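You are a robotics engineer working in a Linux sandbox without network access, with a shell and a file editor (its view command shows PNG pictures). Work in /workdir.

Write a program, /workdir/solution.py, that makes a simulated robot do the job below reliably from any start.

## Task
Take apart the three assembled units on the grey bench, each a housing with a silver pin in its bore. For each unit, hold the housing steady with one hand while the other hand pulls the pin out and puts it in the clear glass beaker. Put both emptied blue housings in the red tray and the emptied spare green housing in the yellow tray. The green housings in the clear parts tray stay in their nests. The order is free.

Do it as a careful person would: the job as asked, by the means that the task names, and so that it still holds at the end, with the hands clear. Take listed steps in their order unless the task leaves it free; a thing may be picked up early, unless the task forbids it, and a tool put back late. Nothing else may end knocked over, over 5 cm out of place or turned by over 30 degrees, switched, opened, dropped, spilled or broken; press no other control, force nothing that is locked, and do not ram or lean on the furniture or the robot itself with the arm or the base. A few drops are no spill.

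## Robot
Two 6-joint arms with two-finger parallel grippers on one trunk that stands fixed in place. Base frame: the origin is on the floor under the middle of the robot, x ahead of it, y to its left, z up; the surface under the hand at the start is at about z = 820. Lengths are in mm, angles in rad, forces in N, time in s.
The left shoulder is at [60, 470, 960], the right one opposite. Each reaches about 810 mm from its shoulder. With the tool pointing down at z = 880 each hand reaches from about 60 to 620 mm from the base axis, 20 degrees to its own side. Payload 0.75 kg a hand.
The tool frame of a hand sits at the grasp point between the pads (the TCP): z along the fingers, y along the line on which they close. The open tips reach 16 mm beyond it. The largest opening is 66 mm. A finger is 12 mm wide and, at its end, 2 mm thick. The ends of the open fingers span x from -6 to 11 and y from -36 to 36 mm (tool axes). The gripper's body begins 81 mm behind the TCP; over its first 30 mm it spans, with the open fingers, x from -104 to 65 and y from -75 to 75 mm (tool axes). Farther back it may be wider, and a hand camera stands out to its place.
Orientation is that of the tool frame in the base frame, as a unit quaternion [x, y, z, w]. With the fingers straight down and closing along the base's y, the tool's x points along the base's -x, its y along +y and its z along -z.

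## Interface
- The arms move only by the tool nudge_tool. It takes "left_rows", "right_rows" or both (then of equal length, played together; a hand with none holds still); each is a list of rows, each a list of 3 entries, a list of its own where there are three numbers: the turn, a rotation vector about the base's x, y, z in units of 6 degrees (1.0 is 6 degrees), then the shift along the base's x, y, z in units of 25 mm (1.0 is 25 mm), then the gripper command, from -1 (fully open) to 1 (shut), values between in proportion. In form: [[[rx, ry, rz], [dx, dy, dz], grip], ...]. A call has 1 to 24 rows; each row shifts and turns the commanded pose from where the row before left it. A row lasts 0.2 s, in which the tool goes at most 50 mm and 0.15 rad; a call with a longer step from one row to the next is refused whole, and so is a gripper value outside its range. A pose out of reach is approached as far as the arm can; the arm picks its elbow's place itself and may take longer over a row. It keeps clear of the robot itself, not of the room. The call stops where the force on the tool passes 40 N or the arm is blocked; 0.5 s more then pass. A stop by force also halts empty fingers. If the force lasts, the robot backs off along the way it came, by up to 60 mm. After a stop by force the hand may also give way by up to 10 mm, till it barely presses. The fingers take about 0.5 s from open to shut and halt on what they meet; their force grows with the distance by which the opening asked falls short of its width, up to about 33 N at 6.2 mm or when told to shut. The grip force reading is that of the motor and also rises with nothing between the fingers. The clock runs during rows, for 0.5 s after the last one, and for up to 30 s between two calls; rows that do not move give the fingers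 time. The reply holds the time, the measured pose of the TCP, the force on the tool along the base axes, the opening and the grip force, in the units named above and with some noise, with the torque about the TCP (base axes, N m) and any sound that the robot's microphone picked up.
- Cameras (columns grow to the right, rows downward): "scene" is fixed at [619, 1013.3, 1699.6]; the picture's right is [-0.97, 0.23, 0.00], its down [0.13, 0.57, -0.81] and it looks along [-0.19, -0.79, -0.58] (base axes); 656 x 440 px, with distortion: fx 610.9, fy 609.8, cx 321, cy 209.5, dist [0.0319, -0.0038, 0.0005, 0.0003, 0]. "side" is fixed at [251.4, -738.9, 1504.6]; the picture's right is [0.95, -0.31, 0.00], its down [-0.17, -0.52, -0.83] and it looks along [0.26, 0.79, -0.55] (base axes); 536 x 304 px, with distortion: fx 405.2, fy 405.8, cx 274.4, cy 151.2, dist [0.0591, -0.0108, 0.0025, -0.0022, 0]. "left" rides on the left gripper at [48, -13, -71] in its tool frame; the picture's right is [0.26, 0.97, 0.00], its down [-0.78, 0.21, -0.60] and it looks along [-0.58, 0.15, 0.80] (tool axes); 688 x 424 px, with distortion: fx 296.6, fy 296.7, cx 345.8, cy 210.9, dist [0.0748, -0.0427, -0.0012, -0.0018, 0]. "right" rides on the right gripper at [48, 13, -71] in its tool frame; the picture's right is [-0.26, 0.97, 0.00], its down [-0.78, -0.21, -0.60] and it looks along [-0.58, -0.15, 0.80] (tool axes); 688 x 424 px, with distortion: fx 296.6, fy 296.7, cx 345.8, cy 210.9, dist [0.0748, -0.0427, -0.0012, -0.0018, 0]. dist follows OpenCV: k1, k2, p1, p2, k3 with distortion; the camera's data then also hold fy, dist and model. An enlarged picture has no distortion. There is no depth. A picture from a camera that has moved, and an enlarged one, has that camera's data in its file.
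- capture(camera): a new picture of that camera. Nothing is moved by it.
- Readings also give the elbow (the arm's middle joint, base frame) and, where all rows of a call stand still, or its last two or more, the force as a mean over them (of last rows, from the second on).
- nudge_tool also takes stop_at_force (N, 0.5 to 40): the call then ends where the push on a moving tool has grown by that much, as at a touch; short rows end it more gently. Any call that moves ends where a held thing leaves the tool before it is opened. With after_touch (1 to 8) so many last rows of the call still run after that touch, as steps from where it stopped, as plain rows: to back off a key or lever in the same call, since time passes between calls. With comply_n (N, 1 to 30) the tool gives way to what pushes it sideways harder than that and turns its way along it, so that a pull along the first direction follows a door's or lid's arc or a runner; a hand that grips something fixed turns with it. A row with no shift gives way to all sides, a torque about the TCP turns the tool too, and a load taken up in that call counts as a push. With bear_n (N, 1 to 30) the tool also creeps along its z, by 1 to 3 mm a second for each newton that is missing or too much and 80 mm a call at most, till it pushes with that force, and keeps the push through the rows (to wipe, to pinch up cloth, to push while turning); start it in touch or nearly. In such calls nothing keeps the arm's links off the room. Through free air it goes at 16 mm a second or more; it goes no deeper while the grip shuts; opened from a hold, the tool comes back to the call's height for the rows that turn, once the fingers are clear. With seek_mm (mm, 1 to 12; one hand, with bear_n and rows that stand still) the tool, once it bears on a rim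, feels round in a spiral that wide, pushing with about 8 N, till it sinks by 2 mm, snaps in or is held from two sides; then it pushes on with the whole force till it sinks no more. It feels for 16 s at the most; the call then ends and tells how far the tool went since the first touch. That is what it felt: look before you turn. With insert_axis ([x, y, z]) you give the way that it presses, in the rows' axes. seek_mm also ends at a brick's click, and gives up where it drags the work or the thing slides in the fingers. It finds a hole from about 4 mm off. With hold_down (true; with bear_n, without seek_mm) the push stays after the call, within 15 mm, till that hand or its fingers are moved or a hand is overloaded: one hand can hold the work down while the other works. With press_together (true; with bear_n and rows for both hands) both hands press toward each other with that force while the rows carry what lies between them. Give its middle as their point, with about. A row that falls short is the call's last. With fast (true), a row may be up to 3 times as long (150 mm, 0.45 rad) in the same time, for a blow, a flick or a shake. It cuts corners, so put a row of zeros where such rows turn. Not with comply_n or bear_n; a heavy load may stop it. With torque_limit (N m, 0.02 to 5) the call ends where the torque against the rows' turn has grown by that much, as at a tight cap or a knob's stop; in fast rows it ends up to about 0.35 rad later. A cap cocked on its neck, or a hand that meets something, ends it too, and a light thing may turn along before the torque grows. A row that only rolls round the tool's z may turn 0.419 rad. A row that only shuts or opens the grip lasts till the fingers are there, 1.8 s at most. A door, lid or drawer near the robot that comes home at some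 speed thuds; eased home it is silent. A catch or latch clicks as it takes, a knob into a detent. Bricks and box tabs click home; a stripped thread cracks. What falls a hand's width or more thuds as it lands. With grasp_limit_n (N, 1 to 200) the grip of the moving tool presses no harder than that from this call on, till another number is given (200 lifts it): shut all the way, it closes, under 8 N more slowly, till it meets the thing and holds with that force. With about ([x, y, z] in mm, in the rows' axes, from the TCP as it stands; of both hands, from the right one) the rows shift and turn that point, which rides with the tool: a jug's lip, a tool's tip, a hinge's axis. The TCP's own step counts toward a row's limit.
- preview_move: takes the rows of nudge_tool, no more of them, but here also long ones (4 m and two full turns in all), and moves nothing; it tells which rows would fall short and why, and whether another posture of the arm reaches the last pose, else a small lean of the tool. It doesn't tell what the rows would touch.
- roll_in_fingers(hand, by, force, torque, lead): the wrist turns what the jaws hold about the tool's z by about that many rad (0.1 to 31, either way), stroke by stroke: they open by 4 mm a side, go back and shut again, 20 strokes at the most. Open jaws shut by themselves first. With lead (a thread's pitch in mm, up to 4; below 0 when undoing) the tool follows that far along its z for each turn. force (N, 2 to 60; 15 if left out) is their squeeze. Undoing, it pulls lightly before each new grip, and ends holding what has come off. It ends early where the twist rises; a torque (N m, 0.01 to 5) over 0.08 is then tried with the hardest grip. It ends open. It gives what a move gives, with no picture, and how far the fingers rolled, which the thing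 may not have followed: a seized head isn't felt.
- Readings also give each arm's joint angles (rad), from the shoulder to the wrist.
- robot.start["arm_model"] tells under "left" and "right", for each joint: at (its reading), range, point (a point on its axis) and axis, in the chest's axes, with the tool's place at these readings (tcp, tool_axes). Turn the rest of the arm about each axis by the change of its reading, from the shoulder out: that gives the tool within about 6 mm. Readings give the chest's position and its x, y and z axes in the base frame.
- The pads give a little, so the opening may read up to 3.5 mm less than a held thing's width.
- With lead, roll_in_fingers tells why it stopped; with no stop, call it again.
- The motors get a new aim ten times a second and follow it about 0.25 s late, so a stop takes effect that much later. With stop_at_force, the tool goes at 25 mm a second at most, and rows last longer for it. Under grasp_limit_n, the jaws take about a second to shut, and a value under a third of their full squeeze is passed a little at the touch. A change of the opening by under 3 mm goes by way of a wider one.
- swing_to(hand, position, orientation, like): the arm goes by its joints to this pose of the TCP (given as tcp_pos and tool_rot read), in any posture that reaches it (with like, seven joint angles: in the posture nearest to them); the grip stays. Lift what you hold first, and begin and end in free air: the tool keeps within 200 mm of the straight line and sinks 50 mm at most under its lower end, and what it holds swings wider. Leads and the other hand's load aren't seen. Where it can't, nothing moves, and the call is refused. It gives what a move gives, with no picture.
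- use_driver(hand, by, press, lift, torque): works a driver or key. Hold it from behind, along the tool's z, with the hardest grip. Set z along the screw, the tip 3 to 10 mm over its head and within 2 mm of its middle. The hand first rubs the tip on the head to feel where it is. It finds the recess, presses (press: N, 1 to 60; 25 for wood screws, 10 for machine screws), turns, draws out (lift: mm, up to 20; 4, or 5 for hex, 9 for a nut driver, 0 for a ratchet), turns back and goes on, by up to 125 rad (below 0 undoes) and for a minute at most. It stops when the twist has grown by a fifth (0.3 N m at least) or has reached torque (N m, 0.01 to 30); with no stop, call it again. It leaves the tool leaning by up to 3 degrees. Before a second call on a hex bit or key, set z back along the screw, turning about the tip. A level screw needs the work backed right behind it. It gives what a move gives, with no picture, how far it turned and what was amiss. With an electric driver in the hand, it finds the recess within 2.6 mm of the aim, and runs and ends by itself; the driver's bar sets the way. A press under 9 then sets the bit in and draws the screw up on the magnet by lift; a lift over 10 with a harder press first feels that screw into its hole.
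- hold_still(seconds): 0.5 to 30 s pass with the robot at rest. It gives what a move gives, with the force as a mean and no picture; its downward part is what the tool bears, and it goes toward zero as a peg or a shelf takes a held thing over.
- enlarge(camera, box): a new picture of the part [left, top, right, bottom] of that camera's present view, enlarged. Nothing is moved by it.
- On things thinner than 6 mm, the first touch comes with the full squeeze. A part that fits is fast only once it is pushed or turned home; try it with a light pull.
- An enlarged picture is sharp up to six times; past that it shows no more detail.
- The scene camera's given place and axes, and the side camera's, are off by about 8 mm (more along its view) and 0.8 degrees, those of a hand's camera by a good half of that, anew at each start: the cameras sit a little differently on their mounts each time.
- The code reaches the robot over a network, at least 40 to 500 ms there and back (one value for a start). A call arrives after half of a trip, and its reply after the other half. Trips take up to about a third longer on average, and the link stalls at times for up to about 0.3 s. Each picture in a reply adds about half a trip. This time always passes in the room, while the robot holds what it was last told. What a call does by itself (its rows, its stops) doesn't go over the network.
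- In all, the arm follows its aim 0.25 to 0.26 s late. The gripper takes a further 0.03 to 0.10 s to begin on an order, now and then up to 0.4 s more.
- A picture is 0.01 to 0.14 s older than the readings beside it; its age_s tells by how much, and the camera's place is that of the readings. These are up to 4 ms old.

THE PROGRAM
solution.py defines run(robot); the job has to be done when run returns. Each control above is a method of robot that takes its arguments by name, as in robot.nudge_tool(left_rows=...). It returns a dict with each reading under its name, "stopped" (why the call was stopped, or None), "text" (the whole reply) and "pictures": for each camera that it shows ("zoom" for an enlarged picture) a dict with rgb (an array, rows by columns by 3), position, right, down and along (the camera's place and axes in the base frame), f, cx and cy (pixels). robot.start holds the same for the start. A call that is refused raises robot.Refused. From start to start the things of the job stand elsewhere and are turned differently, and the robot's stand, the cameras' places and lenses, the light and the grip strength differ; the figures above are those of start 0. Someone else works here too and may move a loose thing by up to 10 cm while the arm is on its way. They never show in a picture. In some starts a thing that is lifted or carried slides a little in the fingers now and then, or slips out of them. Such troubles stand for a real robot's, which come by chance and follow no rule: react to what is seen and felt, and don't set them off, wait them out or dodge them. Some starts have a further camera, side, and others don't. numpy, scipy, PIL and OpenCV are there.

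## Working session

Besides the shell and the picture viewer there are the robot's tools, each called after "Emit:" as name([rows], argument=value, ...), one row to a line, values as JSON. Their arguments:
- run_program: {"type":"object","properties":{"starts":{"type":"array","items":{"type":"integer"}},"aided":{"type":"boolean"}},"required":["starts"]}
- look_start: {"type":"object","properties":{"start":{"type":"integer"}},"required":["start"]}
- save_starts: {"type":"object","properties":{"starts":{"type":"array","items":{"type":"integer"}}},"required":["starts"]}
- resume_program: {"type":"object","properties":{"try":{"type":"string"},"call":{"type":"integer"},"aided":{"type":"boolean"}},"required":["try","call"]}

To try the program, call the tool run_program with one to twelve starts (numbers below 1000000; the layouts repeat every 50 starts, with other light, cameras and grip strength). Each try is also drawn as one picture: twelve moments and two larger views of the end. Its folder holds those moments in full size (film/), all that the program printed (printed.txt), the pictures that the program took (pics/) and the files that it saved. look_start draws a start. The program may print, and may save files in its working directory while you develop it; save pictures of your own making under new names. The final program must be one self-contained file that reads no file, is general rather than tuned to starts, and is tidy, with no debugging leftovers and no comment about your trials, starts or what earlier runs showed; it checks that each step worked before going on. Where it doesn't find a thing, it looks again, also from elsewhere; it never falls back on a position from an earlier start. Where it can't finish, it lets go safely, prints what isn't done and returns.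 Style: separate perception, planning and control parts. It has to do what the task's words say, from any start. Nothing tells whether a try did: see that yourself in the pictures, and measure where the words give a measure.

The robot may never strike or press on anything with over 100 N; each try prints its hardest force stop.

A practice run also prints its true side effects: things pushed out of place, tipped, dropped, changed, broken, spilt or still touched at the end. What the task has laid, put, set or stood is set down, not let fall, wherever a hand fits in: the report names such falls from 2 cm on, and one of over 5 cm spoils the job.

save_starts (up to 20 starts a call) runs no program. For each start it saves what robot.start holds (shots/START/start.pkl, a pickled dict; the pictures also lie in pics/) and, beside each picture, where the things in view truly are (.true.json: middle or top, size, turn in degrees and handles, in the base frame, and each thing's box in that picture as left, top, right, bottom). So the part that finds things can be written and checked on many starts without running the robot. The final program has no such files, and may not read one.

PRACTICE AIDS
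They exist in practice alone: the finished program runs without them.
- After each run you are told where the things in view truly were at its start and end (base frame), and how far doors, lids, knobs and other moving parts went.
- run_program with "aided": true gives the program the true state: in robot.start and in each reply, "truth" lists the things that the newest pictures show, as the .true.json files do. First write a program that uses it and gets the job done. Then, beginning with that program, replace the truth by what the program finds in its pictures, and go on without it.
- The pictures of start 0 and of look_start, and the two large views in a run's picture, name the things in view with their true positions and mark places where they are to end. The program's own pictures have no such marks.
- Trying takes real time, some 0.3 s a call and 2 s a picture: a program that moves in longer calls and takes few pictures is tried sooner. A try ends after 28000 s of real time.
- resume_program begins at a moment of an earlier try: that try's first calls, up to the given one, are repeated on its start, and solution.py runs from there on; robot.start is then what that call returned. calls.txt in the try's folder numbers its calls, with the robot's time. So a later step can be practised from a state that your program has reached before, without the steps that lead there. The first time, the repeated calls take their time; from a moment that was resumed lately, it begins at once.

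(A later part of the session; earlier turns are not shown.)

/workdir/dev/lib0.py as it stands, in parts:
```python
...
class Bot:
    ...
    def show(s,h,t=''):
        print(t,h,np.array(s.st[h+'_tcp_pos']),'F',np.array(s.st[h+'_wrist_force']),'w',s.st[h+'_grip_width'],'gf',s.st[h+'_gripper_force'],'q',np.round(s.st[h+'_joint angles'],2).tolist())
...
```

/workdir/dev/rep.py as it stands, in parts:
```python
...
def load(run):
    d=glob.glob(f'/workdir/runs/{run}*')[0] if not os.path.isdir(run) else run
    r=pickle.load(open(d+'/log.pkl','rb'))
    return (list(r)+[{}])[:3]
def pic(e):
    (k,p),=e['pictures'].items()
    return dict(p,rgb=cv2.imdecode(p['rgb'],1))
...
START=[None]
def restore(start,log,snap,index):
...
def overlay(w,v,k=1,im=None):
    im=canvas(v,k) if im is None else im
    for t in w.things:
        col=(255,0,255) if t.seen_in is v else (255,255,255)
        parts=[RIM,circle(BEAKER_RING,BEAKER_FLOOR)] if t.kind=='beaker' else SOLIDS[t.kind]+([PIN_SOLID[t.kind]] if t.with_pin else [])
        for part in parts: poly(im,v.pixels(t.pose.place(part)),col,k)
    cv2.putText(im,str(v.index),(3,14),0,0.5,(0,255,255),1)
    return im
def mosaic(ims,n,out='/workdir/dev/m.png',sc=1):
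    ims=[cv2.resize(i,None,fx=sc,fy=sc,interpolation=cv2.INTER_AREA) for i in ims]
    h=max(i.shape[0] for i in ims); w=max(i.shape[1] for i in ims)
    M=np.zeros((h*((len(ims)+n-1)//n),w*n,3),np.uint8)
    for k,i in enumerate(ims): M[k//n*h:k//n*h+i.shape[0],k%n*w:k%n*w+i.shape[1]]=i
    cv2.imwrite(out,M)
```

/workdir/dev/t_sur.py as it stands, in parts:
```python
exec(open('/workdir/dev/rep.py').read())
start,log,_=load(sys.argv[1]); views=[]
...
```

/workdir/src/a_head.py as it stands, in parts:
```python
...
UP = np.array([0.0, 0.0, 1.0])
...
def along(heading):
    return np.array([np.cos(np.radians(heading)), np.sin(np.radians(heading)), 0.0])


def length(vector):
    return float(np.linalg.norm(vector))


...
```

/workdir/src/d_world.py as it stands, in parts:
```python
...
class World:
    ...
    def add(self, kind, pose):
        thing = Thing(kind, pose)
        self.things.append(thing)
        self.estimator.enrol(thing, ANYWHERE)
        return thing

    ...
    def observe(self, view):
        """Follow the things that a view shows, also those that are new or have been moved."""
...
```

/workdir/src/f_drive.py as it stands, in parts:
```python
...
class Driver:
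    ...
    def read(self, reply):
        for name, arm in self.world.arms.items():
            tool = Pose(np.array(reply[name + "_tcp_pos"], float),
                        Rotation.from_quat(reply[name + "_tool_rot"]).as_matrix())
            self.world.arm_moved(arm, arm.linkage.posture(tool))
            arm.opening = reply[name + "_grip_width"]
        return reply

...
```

```bash
cd /workdir; cat > dev/tr.sh <<'EOF'
#!/bin/bash
# tr.sh run [from] : short trace
awk -v f=${2:-0} '{n=substr($1,2)+0} n>=f || $1 !~ /^\[/' /workdir/runs/$1*/trace.txt | grep -v 'REACH_FOR\|CONFIRM\|~~~\|\^\^\|r = f(\|in g$' | sed -E 's/ \[[-0-9. ]+\] d\[/ [/g; s/  +/ /g; s/\[ /[/g' | cut -c1-${3:-170}
EOF
chmod +x dev/tr.sh; dev/tr.sh 012_start0 17
```

```text
[17] see fixed #17 red [-2.5 -16.9] y0 | yellow [-0.1 -8.8] y-0 | blue [-3.7 -11.4] y-1 | blue [-4. -13.1] y-1 | green [-3.4 -9.6] y-2
[17] mount [-0. -0.3 -0.2 3.8 -2.3 -4.7] 1.0
[17] see left #3 red [-4.1 -16.6] y-0 | yellow [-3. -12.] y-0 | blue [-4.8 -11.2] y-0 | blue [-5.1 -12. ] y-1 | green [-4.7 -10.8] y-1
[17] see left #5 red [-2.5 -13.2] y-1 | blue [-3.1 -7.8] y-1 | blue [-3.8 -8.6] y-1
[17] put red [619.3 -189.9 820.7] -> [623.6 -213.3 820.7] 174
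[17] see left #7 red [-2.5 -29.8] y3 | yellow [-1.8 -8.7] y-0 | blue [-3.9 -8.6] y-0 | blue [-4.8 -9.8] y-1 | green [-3.4 -7.7] y-1
[17] mount [-0.1 -0. -0.2 2. 1.1 -3.7] 1.0
[17] put red [625.1 -203.3 820.4] -> [636.3 -183.7 820.4] 170
[17] see right #10 red [5.6 -7.5] y0 | blue [0.6 -6.4] y-0 | blue [0.3 -7.4] y-0 | green [0.5 -5.5] y-0
[17] see right #12 yellow [1.7 -5.9] y0 | green [0.2 -5.7] y-0
[17] see right #14 red [7.7 -2.1] y0 | yellow [4.6 -2.2] y0 | blue [2.9 -3.1] y-0 | blue [2.9 -4.4] y-0 | green [2.8 -2.2] y-0
[17] put beaker [572. -1. 820.] -> [572. -1. 820.] 0
[17] beaker [(array([572.3, -0.9, 820. ]), 'd[3.3 -1.9]')]
[17] TAKE_APART cpu 9
[17] HOLD right blue cpu 10
[19] see right #19 yellow [4.9 -1.3] y0 | blue [2.9 -2.1] y-0 | blue [2.7 -3.4] y-0 | green [2.9 -1.2] y-0
[21] settle right 1.5 [-0.7 0.8 -1.1] [-0. 0.4 -0.3]
[22] see right #22 yellow [5. -1.2] y0 | blue [2.7 -2.1] y-0 | blue [2.4 -3.5] y-0 | green [2.8 -1.1] y-0
[23] settle right 0.5 [0.2 0.3 -0.3] [-0.1 -0.1 0.4]
[23] touch from [362.6 -168.7 827.1]
[25] touch to [363.1 -168.3 824.3] F [1.0, -0.2, 7.7] [-1.2, -0.1, -1.9]
[26] opening right 0 -> 46.8
[26] PULL left blue cpu 12
[28] see left #28 red [6.4 -2.6] y0 | blue [3.9 -1.2] y-0
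[29] settle left 1.7 [1.5 -0.9 0.4] [-0.2 -0.4 -0.2]
[30] see left #30 red [5.9 -3.1] y1 | blue [4.2 0.8] y0
[35] settle left 0.9 [-0.4 -0.2 0.7] [-0. 0.3 -0. ]
[36] opening left 0 -> 23.5
[38] DROP left cpu 12
[40] see left #40 beaker [3.3 -1.6]
[44] settle left 1.4 [0.5 -0.2 1.3] [-0. -0.2 -0.1]
[45] see left #45 beaker [3.3 -1.5]
[48] settle left 0.8 [0.6 0.6 -0.2] [0.1 -0.2 0. ]
[49] see left #49 
[51] opening left 29.5 -> 29.9
[53] see left #53 red [5.2 -3.4] y1
[54] WITHDRAW right cpu 14
[55] opening right 66.0 -> 65.6
[57] see right #57 red [5.1 -3.8] y1 | yellow [5.9 -1.5] y0 | blue [3.3 -2.4] y-0 | blue [3.8 -1.7] y0 | green [3.6 -1.4] y-0
[57] CLEAR_AWAY blue cpu 15
[60] see right #60 red [5.2 -3.8] y1 | blue [3.3 -2.1] y-0 | blue [3.7 -2.6] y0
[61] settle right 1.9 [-1.4 -1.3 0.2] [0. 0.2 0. ]
[62] see right #62 red [5.3 -3.8] y1 | blue [3.7 -2.5] y0
[63] settle right 0.7 [0.3 0.5 -0.3] [-0.2 -0.1 0.6]
[64] opening right 0 -> 35.3
[67] see right #67 
[70] settle right 0.7 [-0.4 -0.6 0.2] [-0.2 -0.2 0.1]
[71] opening right 48.2 -> 48.3
[71] put blue [363.7 -151.5 818.8] -> [634.4 -135.6 823.7] 135
[73] see right #73 blue [3.3 -5.6] y1
[73] TAKE_APART cpu 17
[73] HOLD right blue cpu 19
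[75] see right #75 yellow [5.3 -1.8] y-0 | blue [2.2 -2.7] y-0 | green [2.7 -1.7] y-1
[76] settle right 2.7 [-1.2 -2.1 -1.1] [-0.2 -0.1 -0.2]
[77] see right #77 blue [2.2 -2.7] y-0 | green [2.6 -1.6] y-1
[78] settle right 1.0 [0.3 -0.6 -0.8] [0.1 0.2 -0.2]
[78] touch from [362.4 -38.9 827.1]
[80] touch to [363. -38.1 825. ] F [2.3, -0.5, 7.2] [0.8, 0.5, -0.6]
[81] opening right 0 -> 46.8
[81] PULL left blue cpu 20
[83] see left #83 blue [3.5 -3.6] y0
[84] settle left 1.5 [1.4 0.3 -0.4] [-0.2 -0.1 0.3]
[85] see left #85 red [3.5 -4.9] y1 | blue [2.5 -2. ] y0 | blue [3.5 -5.7] y1
[87] settle left 1.2 [0.3 -0.5 -1.1] [0. -0.3 -0.3]
[88] opening left 0 -> 23.4
[90] DROP left cpu 21
[92] put red [625.5 -181.9 820.8] -> [634.3 -211. 820.8] 174
[92] put blue [635.1 -134.5 821.9] -> [653.3 -159.2 821.9] 180
[92] see left #92 red [11. -41.] y4 | blue [15.7 -24.7] y46
[97] settle left 1.3 [-0.9 -0.3 1. ] [-0.2 0.1 0. ]
[98] see left #98 
[100] settle left 1.0 [-0.7 -0.1 -0.7] [-0. 0.3 -0.1]
[101] see left #101 beaker [-1.2 -0.2]
[103] opening left 29.5 -> 29.5
[105] see left #105 
[106] WITHDRAW right cpu 23
[107] opening right 66.0 -> 65.9
[109] see right #109 yellow [4.7 -1.9] y-0 | blue [2. -2.5] y0 | green [1.9 -1.9] y-1
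[109] CLEAR_AWAY blue cpu 24
[111] see right #111 yellow [5. -1.6] y-0 | blue [2. -3.1] y0 | green [2.1 -1.9] y-0
[112] settle right 2.2 [-2.1 -0.6 -0.2] [-0.2 0.3 0. ]
[113] see right #113 yellow [5.2 -1.4] y0 | blue [1.9 -3.2] y0 | green [2.1 -1.8] y-0
[115] settle right 1.1 [-0.5 -0.5 -0.9] [0.1 -0. -0.3]
[116] opening right 0 -> 35.6
[119] put blue [649.2 -151.7 821.3] -> [636.2 -131.2 821.3] 133
[119] see right #119 blue [4.1 -2.4] y-0
[122] settle right 0.8 [0.5 -0.3 -0.5] [0. 0.1 -0.1]
[123] opening right 48.2 -> 48.2
[123] put blue [361.8 -23.3 820.2] -> [632.5 -241.4 823.7] 56
[125] see right #125 blue [3. -5.4] y0 | blue [3.5 -1.2] y-0
[125] CLEAR_AWAY blue cpu 28
[127] put red [634.2 -216.1 820.7] -> [621.9 -185. 820.7] 170
[127] see right #127 red [-0.1 -4.3] y0 | blue [3.2 -6.4] y0 | blue [3.2 -3.7] y-0
[129] settle right 1.5 [0.4 -1.1 0.9] [0.1 -0. -0.4]
[130] see right #130 blue [3.7 -3.8] y-0
[136] settle right 1.4 [0.5 0.1 1.3] [0.1 0.3 0.3]
[137] opening right 0 -> 35.1
[140] see right #140 blue [3.3 -6.7] y-0
[142] settle right 0.8 [0. 0.4 0.7] [0. 0.1 0.1]
[143] opening right 48.2 -> 48.2
[143] put blue [635.7 -136.9 821.2] -> [626.1 -160.4 824. ] 131
[145] see right #145 blue [3.4 -6.7] y-0 | blue [3.5 -4.7] y-1
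[145] TAKE_APART cpu 32
[145] HOLD right green cpu 32
[147] see right #147 yellow [5. -1.1] y0 | green [1.7 -1.6] y-0
[149] settle right 1.5 [0.2 0.2 -1.5] [0.3 -0.3 -0.1]
[150] see right #150 yellow [5.1 -0.8] y0 | green [1.6 -1.7] y-0
[152] settle right 1.1 [-0.7 0.7 -0.5] [-0.4 0.1 -0.1]
[152] touch from [360.8 93.5 828.1]
[154] touch to [359.2 94. 825.5] F [-0.3, 0.5, 6.0] [-0.7, 2.4, -2.1]
[155] opening right 0 -> 46.5
[155] PULL left green cpu 33
[157] see left #157 yellow [5.2 -1. ] y0 | green [1.1 -2.2] y0
[159] settle left 2.7 [-2.4 -1.3 -0.3] [0.1 0.3 -0.5]
[160] see left #160 
[160] SETBACK the green thing is not where it was
[160] CRASH Traceback (most recent call last):
 File "solution.py", line 1661, in run
 try: _run(Tap(robot))
 File "solution.py", line 1593, in run
 Job(robot).work()
 File "solution.py", line 1586, in work
 self.take_apart()
 File "solution.py", line 1535, in take_apart
 grip = self.pull(parting.pull, unit)
 File "solution.py", line 1493, in pull
 self.reach_for(reach, unit)
 File "solution.py", line 1453, in reach_for
 self.confirm(arm, thing, planned)
 File "solution.py", line 1444, in confirm
 raise Setback(f"the {thing.kind} thing is not where it was")
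<run_path>.Setback: the green thing is not where it was
```

View /workdir/runs/012_start0/film.png

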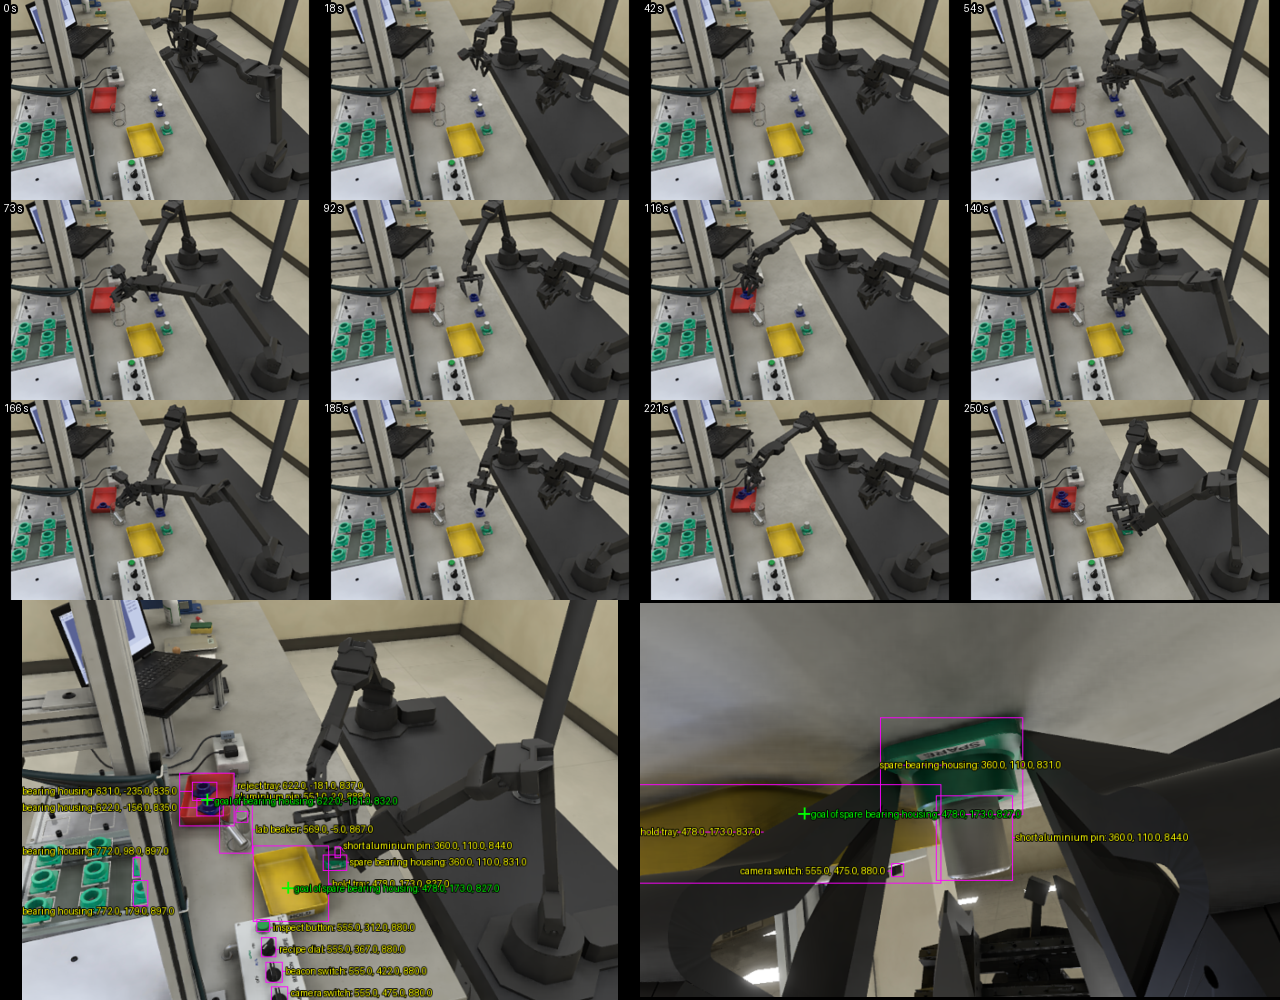

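```bash
cd /workdir; cat > dev/show.py <<'EOF'
exec(open('/workdir/dev/rep.py').read())
# show.py run cols scale idx...
start,log,snap=load(sys.argv[1]); ims=[]; START[0]=start
for i in map(int,sys.argv[4:]):
    if i in snap:
        w,v=restore(start,log,snap,i); w.observe(v); ims.append(overlay(w,v))
    else:
        im=pic(log[i-1][2])['rgb'][...,::-1].copy(); cv2.putText(im,str(i),(3,14),0,0.5,(0,255,255),1); ims.append(im)
mosaic(ims,int(sys.argv[2]),sc=float(sys.argv[3]))
EOF
cat > dev/moves.py <<'EOF'
exec(open('/workdir/dev/rep.py').read())
# moves.py run [name-part] : changes of the truth
start,log,snap=load(sys.argv[1]); last={}
for i,(n,k,e) in enumerate(log,1):
    if not isinstance(e,dict): continue
    for t in e.get('truth') or []:
        if 'centre' not in t or t['centre'][0]>740 or not any(x in t['name'] for x in (sys.argv[2:] or ['pin','housing','tray','beaker'])): continue
        key=(tuple(t['centre']),t.get('tilt'))
        if key not in last.setdefault(t['name'],set()):
            if i>1 and len(last[t['name']])>=(2 if t['name'] in('aluminium pin','bearing housing') else 1): print(i,n,t['name'],t['centre'],'yaw',t.get('yaw'),'tilt',t.get('tilt'),t.get('foot_top_z'))
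            last[t['name']].add(key)
EOF
python dev/moves.py 012_start0; python dev/show.py 012_start0 4 0.7 40 45 49 50 53 92 98 101 102 105 67 160 >/dev/null
```

```text
26 nudge_tool bearing housing [361.0, -150.0, 832.0] yaw -89.0 tilt 0 [820.0, 844.0]
26 nudge_tool aluminium pin [361.0, -149.0, 848.0] yaw -90.0 tilt 0 [820.0, 877.0]
27 nudge_tool bearing housing [361.0, -149.0, 832.0] yaw -89.0 tilt 0 [820.0, 844.0]
36 nudge_tool aluminium pin [360.0, -149.0, 849.0] yaw -90.0 tilt 0 [820.0, 877.0]
37 nudge_tool bearing housing [361.0, -149.0, 833.0] yaw -89.0 tilt 0 [821.0, 844.0]
37 nudge_tool aluminium pin [362.0, -151.0, 884.0] yaw -90.0 tilt 0 [855.0, 912.0]
38 nudge_tool aluminium pin [359.0, -122.0, 923.0] yaw -90.0 tilt 1 [894.0, 951.0]
39 nudge_tool aluminium pin [534.0, 51.0, 966.0] yaw -58.0 tilt 1 [937.0, 994.0]
40 capture aluminium pin [534.0, 51.0, 965.0] yaw -57.0 tilt 1 [937.0, 994.0]
41 nudge_tool aluminium pin [567.0, 3.0, 950.0] yaw -58.0 tilt 0 [921.0, 979.0]
42 nudge_tool aluminium pin [568.0, 2.0, 950.0] yaw -57.0 tilt 0 [921.0, 978.0]
43 nudge_tool aluminium pin [567.0, 0.0, 953.0] yaw -58.0 tilt 1 [924.0, 982.0]
44 nudge_tool aluminium pin [569.0, 2.0, 955.0] yaw -58.0 tilt 1 [926.0, 984.0]
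45 capture aluminium pin [569.0, 2.0, 956.0] yaw -58.0 tilt 1 [928.0, 985.0]
46 nudge_tool aluminium pin [561.0, 14.0, 905.0] yaw -58.0 tilt 1 [876.0, 934.0]
47 nudge_tool aluminium pin [562.0, 15.0, 901.0] yaw -58.0 tilt 1 [872.0, 930.0]
48 nudge_tool aluminium pin [563.0, 14.0, 899.0] yaw -58.0 tilt 1 [870.0, 928.0]
50 enlarge aluminium pin [563.0, 13.0, 899.0] yaw -58.0 tilt 1 [870.0, 927.0]
51 nudge_tool aluminium pin [572.0, 1.0, 849.0] yaw -41.0 tilt 59 [822.0, 876.0]
51 nudge_tool lab beaker [573.0, -1.0, 867.0] yaw 122.0 tilt 0 [820.0, 915.0]
55 nudge_tool bearing housing [360.0, -149.0, 831.0] yaw -89.0 tilt 0 [820.0, 843.0]
64 nudge_tool bearing housing [360.0, -149.0, 832.0] yaw -89.0 tilt 0 [820.0, 843.0]
65 nudge_tool bearing housing [360.0, -148.0, 895.0] yaw -90.0 tilt 0 [884.0, 907.0]
66 nudge_tool bearing housing [607.0, -141.0, 897.0] yaw -47.0 tilt 2 [885.0, 910.0]
68 nudge_tool bearing housing [631.0, -131.0, 880.0] yaw -47.0 tilt 1 [868.0, 892.0]
69 nudge_tool bearing housing [631.0, -131.0, 837.0] yaw -47.0 tilt 2 [825.0, 850.0]
70 nudge_tool bearing housing [632.0, -130.0, 837.0] yaw -47.0 tilt 2 [824.0, 849.0]
71 nudge_tool bearing housing [632.0, -129.0, 835.0] yaw -47.0 tilt 0 [824.0, 847.0]
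81 nudge_tool bearing housing [360.0, -20.0, 832.0] yaw -90.0 tilt 0 [820.0, 843.0]
88 nudge_tool aluminium pin [360.0, -20.0, 849.0] yaw -90.0 tilt 0 [820.0, 877.0]
89 nudge_tool aluminium pin [359.0, -21.0, 884.0] yaw -90.0 tilt 1 [856.0, 913.0]
90 nudge_tool aluminium pin [362.0, 8.0, 924.0] yaw -90.0 tilt 0 [895.0, 952.0]
91 nudge_tool aluminium pin [524.0, 37.0, 963.0] yaw -39.0 tilt 1 [934.0, 991.0]
92 capture aluminium pin [525.0, 36.0, 964.0] yaw -39.0 tilt 1 [935.0, 992.0]
93 nudge_tool aluminium pin [567.0, -3.0, 948.0] yaw -39.0 tilt 1 [919.0, 977.0]
94 nudge_tool aluminium pin [570.0, -5.0, 956.0] yaw -39.0 tilt 1 [927.0, 984.0]
95 nudge_tool aluminium pin [567.0, -4.0, 952.0] yaw -39.0 tilt 1 [923.0, 980.0]
96 nudge_tool aluminium pin [568.0, -4.0, 957.0] yaw -39.0 tilt 1 [929.0, 986.0]
97 nudge_tool aluminium pin [566.0, -4.0, 956.0] yaw -39.0 tilt 1 [927.0, 984.0]
99 nudge_tool aluminium pin [561.0, -11.0, 905.0] yaw -39.0 tilt 1 [877.0, 934.0]
100 nudge_tool aluminium pin [571.0, -1.0, 849.0] yaw -38.0 tilt 59 [822.0, 876.0]
100 nudge_tool lab beaker [572.0, -2.0, 868.0] yaw 124.0 tilt 0 [820.0, 915.0]
100 nudge_tool aluminium pin [560.0, -14.0, 903.0] yaw -39.0 tilt 1 [874.0, 932.0]
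101 capture lab beaker [572.0, -2.0, 867.0] yaw 124.0 tilt 0 [820.0, 915.0]
102 enlarge aluminium pin [560.0, -15.0, 903.0] yaw -39.0 tilt 1 [874.0, 932.0]
103 nudge_tool aluminium pin [568.0, -4.0, 849.0] yaw -39.0 tilt 60 [822.0, 876.0]
103 nudge_tool lab beaker [569.0, -5.0, 867.0] yaw 122.0 tilt 0 [820.0, 915.0]
103 nudge_tool aluminium pin [551.0, 2.0, 888.0] yaw -61.0 tilt 13 [857.0, 920.0]
116 nudge_tool bearing housing [361.0, -20.0, 832.0] yaw -90.0 tilt 0 [820.0, 843.0]
117 nudge_tool bearing housing [360.0, -17.0, 896.0] yaw -90.0 tilt 0 [884.0, 907.0]
118 nudge_tool bearing housing [607.0, -243.0, 905.0] yaw -131.0 tilt 0 [893.0, 916.0]
120 nudge_tool bearing housing [628.0, -235.0, 884.0] yaw -131.0 tilt 1 [872.0, 895.0]
121 nudge_tool bearing housing [632.0, -132.0, 835.0] yaw -47.0 tilt 0 [824.0, 847.0]
121 nudge_tool bearing housing [630.0, -234.0, 836.0] yaw -131.0 tilt 0 [824.0, 848.0]
121 nudge_tool reject tray [622.0, -180.0, 837.0] yaw -10.0 tilt 0 [820.0, 855.0]
122 nudge_tool bearing housing [632.0, -133.0, 835.0] yaw -47.0 tilt 0 [824.0, 847.0]
122 nudge_tool bearing housing [631.0, -235.0, 837.0] yaw -131.0 tilt 0 [825.0, 849.0]
122 nudge_tool reject tray [621.0, -181.0, 837.0] yaw -10.0 tilt 0 [820.0, 855.0]
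123 nudge_tool bearing housing [631.0, -235.0, 835.0] yaw -131.0 tilt 0 [824.0, 847.0]
123 nudge_tool reject tray [622.0, -181.0, 837.0] yaw -10.0 tilt 0 [820.0, 855.0]
132 nudge_tool bearing housing [633.0, -133.0, 835.0] yaw -46.0 tilt 0 [824.0, 847.0]
137 nudge_tool bearing housing [633.0, -133.0, 836.0] yaw -45.0 tilt 0 [824.0, 847.0]
138 nudge_tool bearing housing [632.0, -133.0, 889.0] yaw -45.0 tilt 1 [877.0, 901.0]
139 nudge_tool bearing housing [598.0, -160.0, 911.0] yaw -46.0 tilt 1 [899.0, 923.0]
141 nudge_tool bearing housing [619.0, -159.0, 882.0] yaw -46.0 tilt 0 [870.0, 893.0]
142 nudge_tool bearing housing [622.0, -156.0, 838.0] yaw -46.0 tilt 0 [826.0, 849.0]
143 nudge_tool bearing housing [622.0, -156.0, 835.0] yaw -46.0 tilt 0 [824.0, 847.0]
155 nudge_tool spare bearing housing [360.0, 110.0, 831.0] yaw -90.0 tilt 0 [821.0, 841.0]
```

View /workdir/dev/m.png

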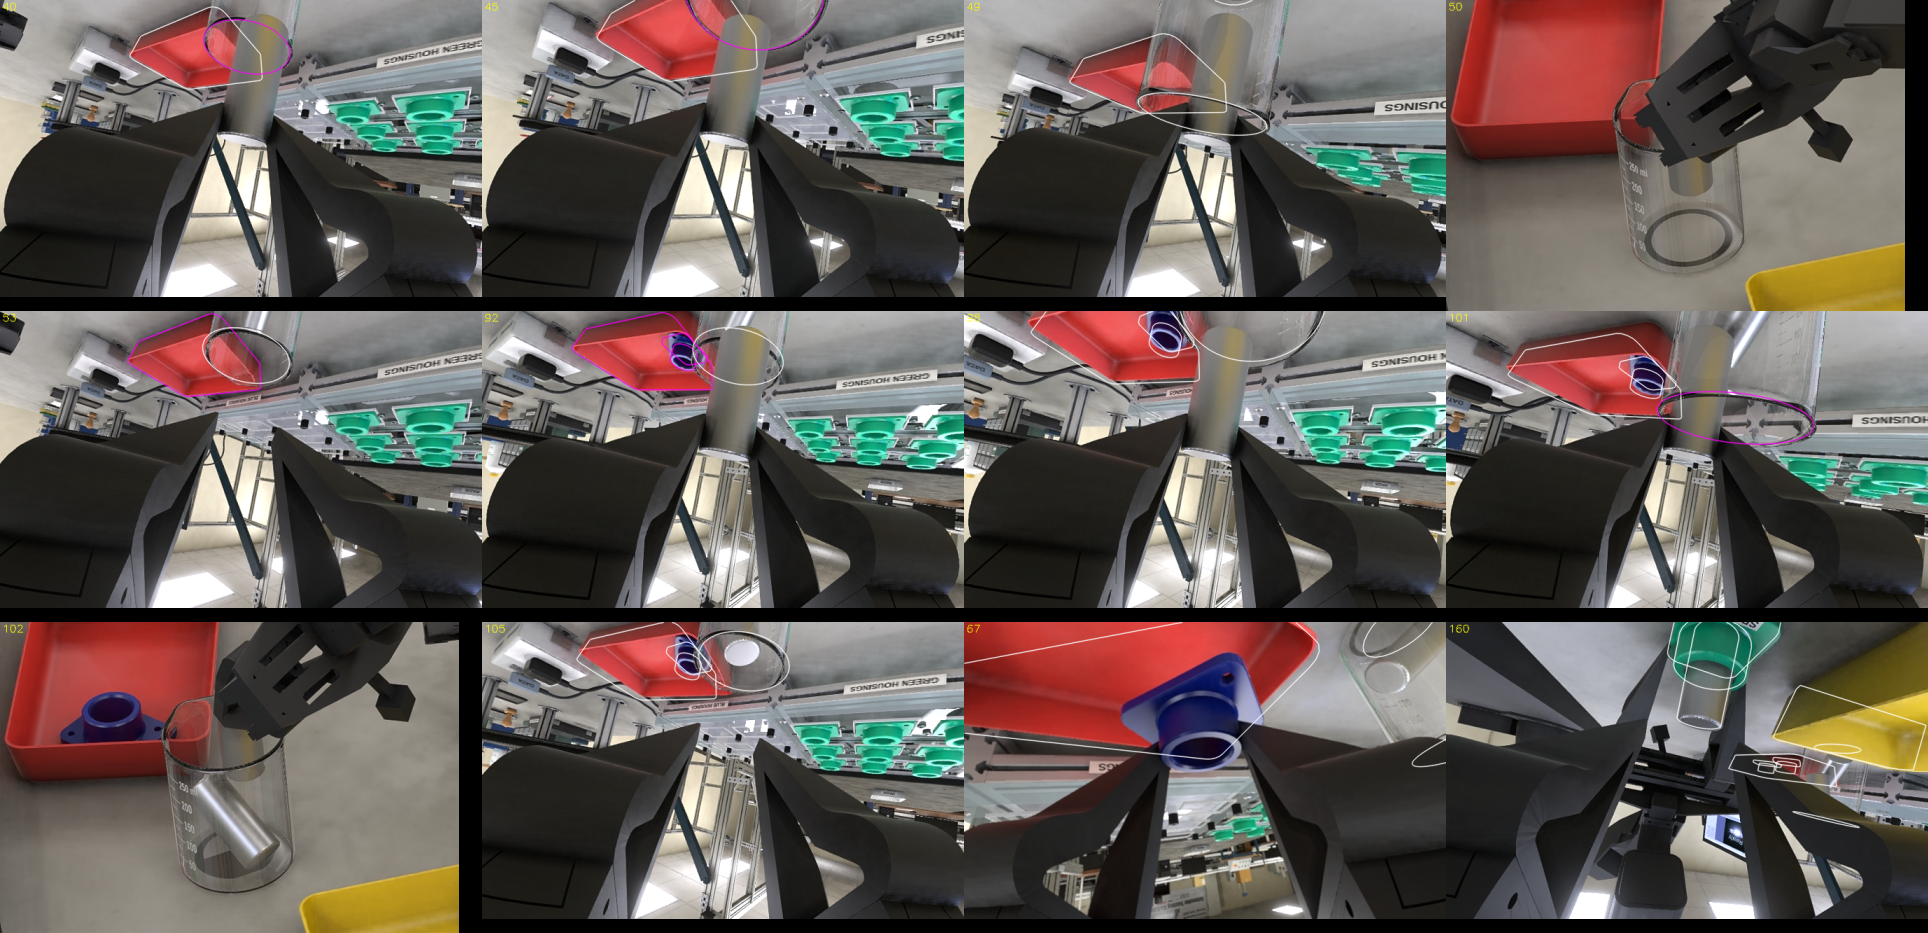

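```bash
cd /workdir; sed -n 44,54p runs/012_start0/calls.txt | cut -c1-150
cat > dev/x_drop.py <<'EOF'
def run(robot):
    def tr(r,name): return [t for t in r['truth'] if t['name']==name]
    def state(r):
        b=np.array(tr(r,'lab beaker')[0]['centre'],float)
        p=min(tr(r,'aluminium pin'),key=lambda t:length(np.array(t['centre'])-b)); return np.array(p['centre'])-[b[0],b[1],820],p['tilt'],b
    def mv(d,g=1.0): return robot.nudge_tool(left_rows=[[[0,0,0],(np.array(d)/25).tolist(),g]])
    r=robot.start
    for k in range(8):
        p,t,b=state(r); d=np.r_[np.array(TARGET[:2])-p[:2],TARGET[2]+28.5-p[2]]
        if np.abs(d).max()<1.1: break
        r=mv(d)
    print('before',state(r))
    r=mv([0,0,0],1-2*OPEN/66); print('after',state(r))
    r=robot.hold_still(seconds=1); print('later',state(r))
EOF
cat > dev/xd.sh <<'EOF'
cd /workdir; (cat src/a_head.py; echo "TARGET=($1,$2,$3); OPEN=${4:-29.5}"; cat dev/x_drop.py) > solution.py
EOF
bash dev/xd.sh 6 -13 54
```

```text
44 75.2 s nudge_tool
45 75.3 s capture
46 78.3 s nudge_tool
47 79.1 s nudge_tool
48 79.9 s nudge_tool
49 80.0 s capture
50 80.6 s enlarge
51 82.9 s nudge_tool
52 86.3 s nudge_tool
53 86.4 s capture
54 90.6 s nudge_tool
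```

Emit:
resume_program(try="012_start0", call=48, aided=true)

```text
start 0: the program ran to its end; ended at 84 s after 4 calls; force stops 0; side effects: blue housing is still touched; picture: runs/013_start0/film.png
truly, at the start (base frame, mm): bearing housing middle [360.0, -150.0, 831.0], turned -90.0 degrees; aluminium pin middle [360.0, -150.0, 848.0], turned -90.0 degrees; lab beaker middle [569.0, 1.0, 867.0], turned 122.0 degrees; bearing housing middle [360.0, -20.0, 831.0], turned -90.0 degrees; aluminium pin middle [360.0, -20.0, 848.0], turned -90.0 degrees; spare bearing housing middle [360.0, 110.0, 830.0], turned -90.0 degrees; short aluminium pin middle [360.0, 110.0, 844.0], turned -90.0 degrees; reject tray middle [622.0, -177.0, 837.0], turned -10.0 degrees; hold tray middle [478.0, 173.0, 837.0], turned -177.0 degrees; inspect button middle [555.0, 312.0, 880.0], slid to -0.0 (shut 0.0, open 4.0); laptop power plug middle [540.0, -347.0, 865.0], turned 90.0 degrees; recipe dial middle [555.0, 367.0, 880.0], turned to -45.0 degrees (shut -45.0, open 45.0)
truly, at the end (base frame, mm): bearing housing middle [361.0, -149.0, 833.0], turned -89.0 degrees; aluminium pin middle [568.0, 3.0, 849.0], turned -52.0 degrees; lab beaker middle [569.0, 2.0, 867.0], turned 122.0 degrees; bearing housing middle [360.0, -20.0, 831.0], turned -90.0 degrees; aluminium pin middle [360.0, -20.0, 848.0], turned -90.0 degrees; spare bearing housing middle [360.0, 110.0, 830.0], turned -90.0 degrees; short aluminium pin middle [360.0, 110.0, 844.0], turned -90.0 degrees; reject tray middle [622.0, -177.0, 837.0], turned -10.0 degrees; hold tray middle [478.0, 173.0, 837.0], turned -177.0 degrees; bearing housing middle [772.0, 19.0, 897.0], turned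 -90.0 degrees; bearing housing middle [772.0, 98.0, 897.0], turned -90.0 degrees; laptop power plug middle [540.0, -347.0, 865.0], turned 90.0 degrees; bearing housing middle [772.0, 179.0, 897.0], turned -91.0 degrees; bearing housing middle [871.0, 18.0, 897.0], turned -90.0 degrees; camera data plug middle [540.0, -433.0, 877.0], turned 90.0 degrees; bearing housing middle [871.0, 99.0, 897.0], turned -90.0 degrees
truly, parts that move: inspect button slides from 0 (shut) to 4 (open) mm: -0 at the start, -0 to -0 on the way, -0 at the end; recipe dial turns from -45 (shut) to 45 (open) degrees: -45 at the start, -45 to -45 on the way, -45 at the end; beacon switch turns from 0 (shut) to 90 (open) degrees: 90 at the start, 90 to 90 on the way, 90 at the end; camera switch turns from 0 (shut) to 90 (open) degrees: 90 at the start, 90 to 90 on the way, 90 at the end
before (array([  6., -14.,  82.]), 0, array([569.,   1., 867.]))
after (array([-1.,  1., 29.]), 60, array([569.,   2., 867.]))
later (array([-1.,  1., 29.]), 60, array([569.,   2., 867.]))
```

```bash
cd /workdir; bash dev/xd.sh -4 9 52
```

```text
(no output)
```

Emit:
resume_program(try="012_start0", call=48, aided=true)

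```text
start 0: the program ran to its end; ended at 84 s after 3 calls; force stops 0; side effects: blue housing is still touched; picture: runs/014_start0/film.png
truly, at the start (base frame, mm): bearing housing middle [360.0, -150.0, 831.0], turned -90.0 degrees; aluminium pin middle [360.0, -150.0, 848.0], turned -90.0 degrees; lab beaker middle [569.0, 1.0, 867.0], turned 122.0 degrees; bearing housing middle [360.0, -20.0, 831.0], turned -90.0 degrees; aluminium pin middle [360.0, -20.0, 848.0], turned -90.0 degrees; spare bearing housing middle [360.0, 110.0, 830.0], turned -90.0 degrees; short aluminium pin middle [360.0, 110.0, 844.0], turned -90.0 degrees; reject tray middle [622.0, -177.0, 837.0], turned -10.0 degrees; hold tray middle [478.0, 173.0, 837.0], turned -177.0 degrees; inspect button middle [555.0, 312.0, 880.0], slid to -0.0 (shut 0.0, open 4.0); laptop power plug middle [540.0, -347.0, 865.0], turned 90.0 degrees; recipe dial middle [555.0, 367.0, 880.0], turned to -45.0 degrees (shut -45.0, open 45.0)
truly, at the end (base frame, mm): bearing housing middle [361.0, -149.0, 833.0], turned -89.0 degrees; aluminium pin middle [564.0, 9.0, 852.0], turned -58.0 degrees; lab beaker middle [569.0, 1.0, 867.0], turned 122.0 degrees; bearing housing middle [360.0, -20.0, 831.0], turned -90.0 degrees; aluminium pin middle [360.0, -20.0, 848.0], turned -90.0 degrees; spare bearing housing middle [360.0, 110.0, 830.0], turned -90.0 degrees; short aluminium pin middle [360.0, 110.0, 844.0], turned -90.0 degrees; reject tray middle [622.0, -177.0, 837.0], turned -10.0 degrees; hold tray middle [478.0, 173.0, 837.0], turned -177.0 degrees; bearing housing middle [772.0, 19.0, 897.0], turned -90.0 degrees; bearing housing middle [772.0, 98.0, 897.0],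 turned -90.0 degrees; laptop power plug middle [540.0, -347.0, 865.0], turned 90.0 degrees; bearing housing middle [772.0, 179.0, 897.0], turned -91.0 degrees; inspect button middle [555.0, 312.0, 880.0], slid to -0.0 (shut 0.0, open 4.0); bearing housing middle [871.0, 18.0, 897.0], turned -90.0 degrees; camera data plug middle [540.0, -433.0, 877.0], turned 90.0 degrees
truly, parts that move: inspect button slides from 0 (shut) to 4 (open) mm: -0 at the start, -0 to -0 on the way, -0 at the end; recipe dial turns from -45 (shut) to 45 (open) degrees: -45 at the start, -45 to -45 on the way, -45 at the end
before (array([-4.,  9., 80.]), 0, array([569.,   1., 867.]))
after (array([-5.,  8., 32.]), 0, array([569.,   1., 867.]))
later (array([-5.,  8., 32.]), 0, array([569.,   1., 867.]))
```

```bash
cd /workdir; cat > dev/x_drop.py <<'EOF'
def run(robot):
    def tr(r,name): return [t for t in r['truth'] if t['name']==name]
    def state(r):
        b=np.array(tr(r,'lab beaker')[0]['centre'],float)
        p=min(tr(r,'aluminium pin'),key=lambda t:length(np.array(t['centre'])-b)); return np.array(p['centre'])-[b[0],b[1],820],p['tilt'],b
    def mv(d,g=1.0,rv=(0,0,0),n=1): return robot.nudge_tool(left_rows=[[(np.array(rv)/6/n).tolist(),(np.array(d)/25/n).tolist(),g]]*n)
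    out=along(TARGET[0]); lean=TARGET[2]; r=mv([0,0,12]); r=mv([0,0,0],rv=np.cross(out,UP)*lean,n=3)
    goal=out*(TARGET[1]-28.5*np.sin(np.radians(lean)))+UP*(28.5+OPEN)
    for k in range(9):
        p,t,b=state(r); d=goal-p
        if np.abs(d).max()<1.1: break
        r=mv(d)
    print('before',state(r),goal.round(1))
    r=mv([0,0,0],1-2*29.5/66); print('after',state(r))
EOF
bash dev/xd.sh 122 17.5 10 50
```

```text
(no output)
```

Emit:
resume_program(try="012_start0", call=48, aided=true)

```text
start 0: the program ran to its end; ended at 90 s after 12 calls; force stops 0; side effects: blue housing is still touched; picture: runs/015_start0/film.png
truly, at the start (base frame, mm): bearing housing middle [360.0, -150.0, 831.0], turned -90.0 degrees; aluminium pin middle [360.0, -150.0, 848.0], turned -90.0 degrees; lab beaker middle [569.0, 1.0, 867.0], turned 122.0 degrees; bearing housing middle [360.0, -20.0, 831.0], turned -90.0 degrees; aluminium pin middle [360.0, -20.0, 848.0], turned -90.0 degrees; spare bearing housing middle [360.0, 110.0, 830.0], turned -90.0 degrees; short aluminium pin middle [360.0, 110.0, 844.0], turned -90.0 degrees; reject tray middle [622.0, -177.0, 837.0], turned -10.0 degrees; hold tray middle [478.0, 173.0, 837.0], turned -177.0 degrees; inspect button middle [555.0, 312.0, 880.0], slid to -0.0 (shut 0.0, open 4.0); laptop power plug middle [540.0, -347.0, 865.0], turned 90.0 degrees; recipe dial middle [555.0, 367.0, 880.0], turned to -45.0 degrees (shut -45.0, open 45.0)
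truly, at the end (base frame, mm): bearing housing middle [361.0, -149.0, 833.0], turned -89.0 degrees; aluminium pin middle [551.0, 27.0, 852.0], turned -51.0 degrees; lab beaker middle [563.0, 10.0, 867.0], turned 124.0 degrees; bearing housing middle [360.0, -20.0, 831.0], turned -90.0 degrees; aluminium pin middle [360.0, -20.0, 848.0], turned -90.0 degrees; spare bearing housing middle [360.0, 110.0, 830.0], turned -90.0 degrees; short aluminium pin middle [360.0, 110.0, 844.0], turned -90.0 degrees; reject tray middle [622.0, -177.0, 837.0], turned -10.0 degrees; hold tray middle [478.0, 173.0, 837.0], turned -177.0 degrees; bearing housing middle [772.0, 19.0, 897.0], turned -90.0 degrees; bearing housing middle [772.0, 98.0, 897.0], turned -90.0 degrees; laptop power plug middle [540.0, -347.0, 865.0], turned 90.0 degrees; bearing housing middle [772.0, 179.0, 897.0], turned -91.0 degrees; inspect button middle [555.0, 312.0, 880.0], slid to -0.0 (shut 0.0, open 4.0); bearing housing middle [871.0, 18.0, 897.0], turned -90.0 degrees; camera data plug middle [540.0, -433.0, 877.0], turned 90.0 degrees
truly, parts that move: inspect button slides from 0 (shut) to 4 (open) mm: -0 at the start, -0 to -0 on the way, -0 at the end; recipe dial turns from -45 (shut) to 45 (open) degrees: -45 at the start, -45 to -45 on the way, -45 at the end
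before (array([-6., 10., 77.]), 10, array([568.,   2., 867.])) [-6.7 10.6 78.5]
after (array([-12.,  17.,  32.]), 0, array([563.,  10., 867.]))
```

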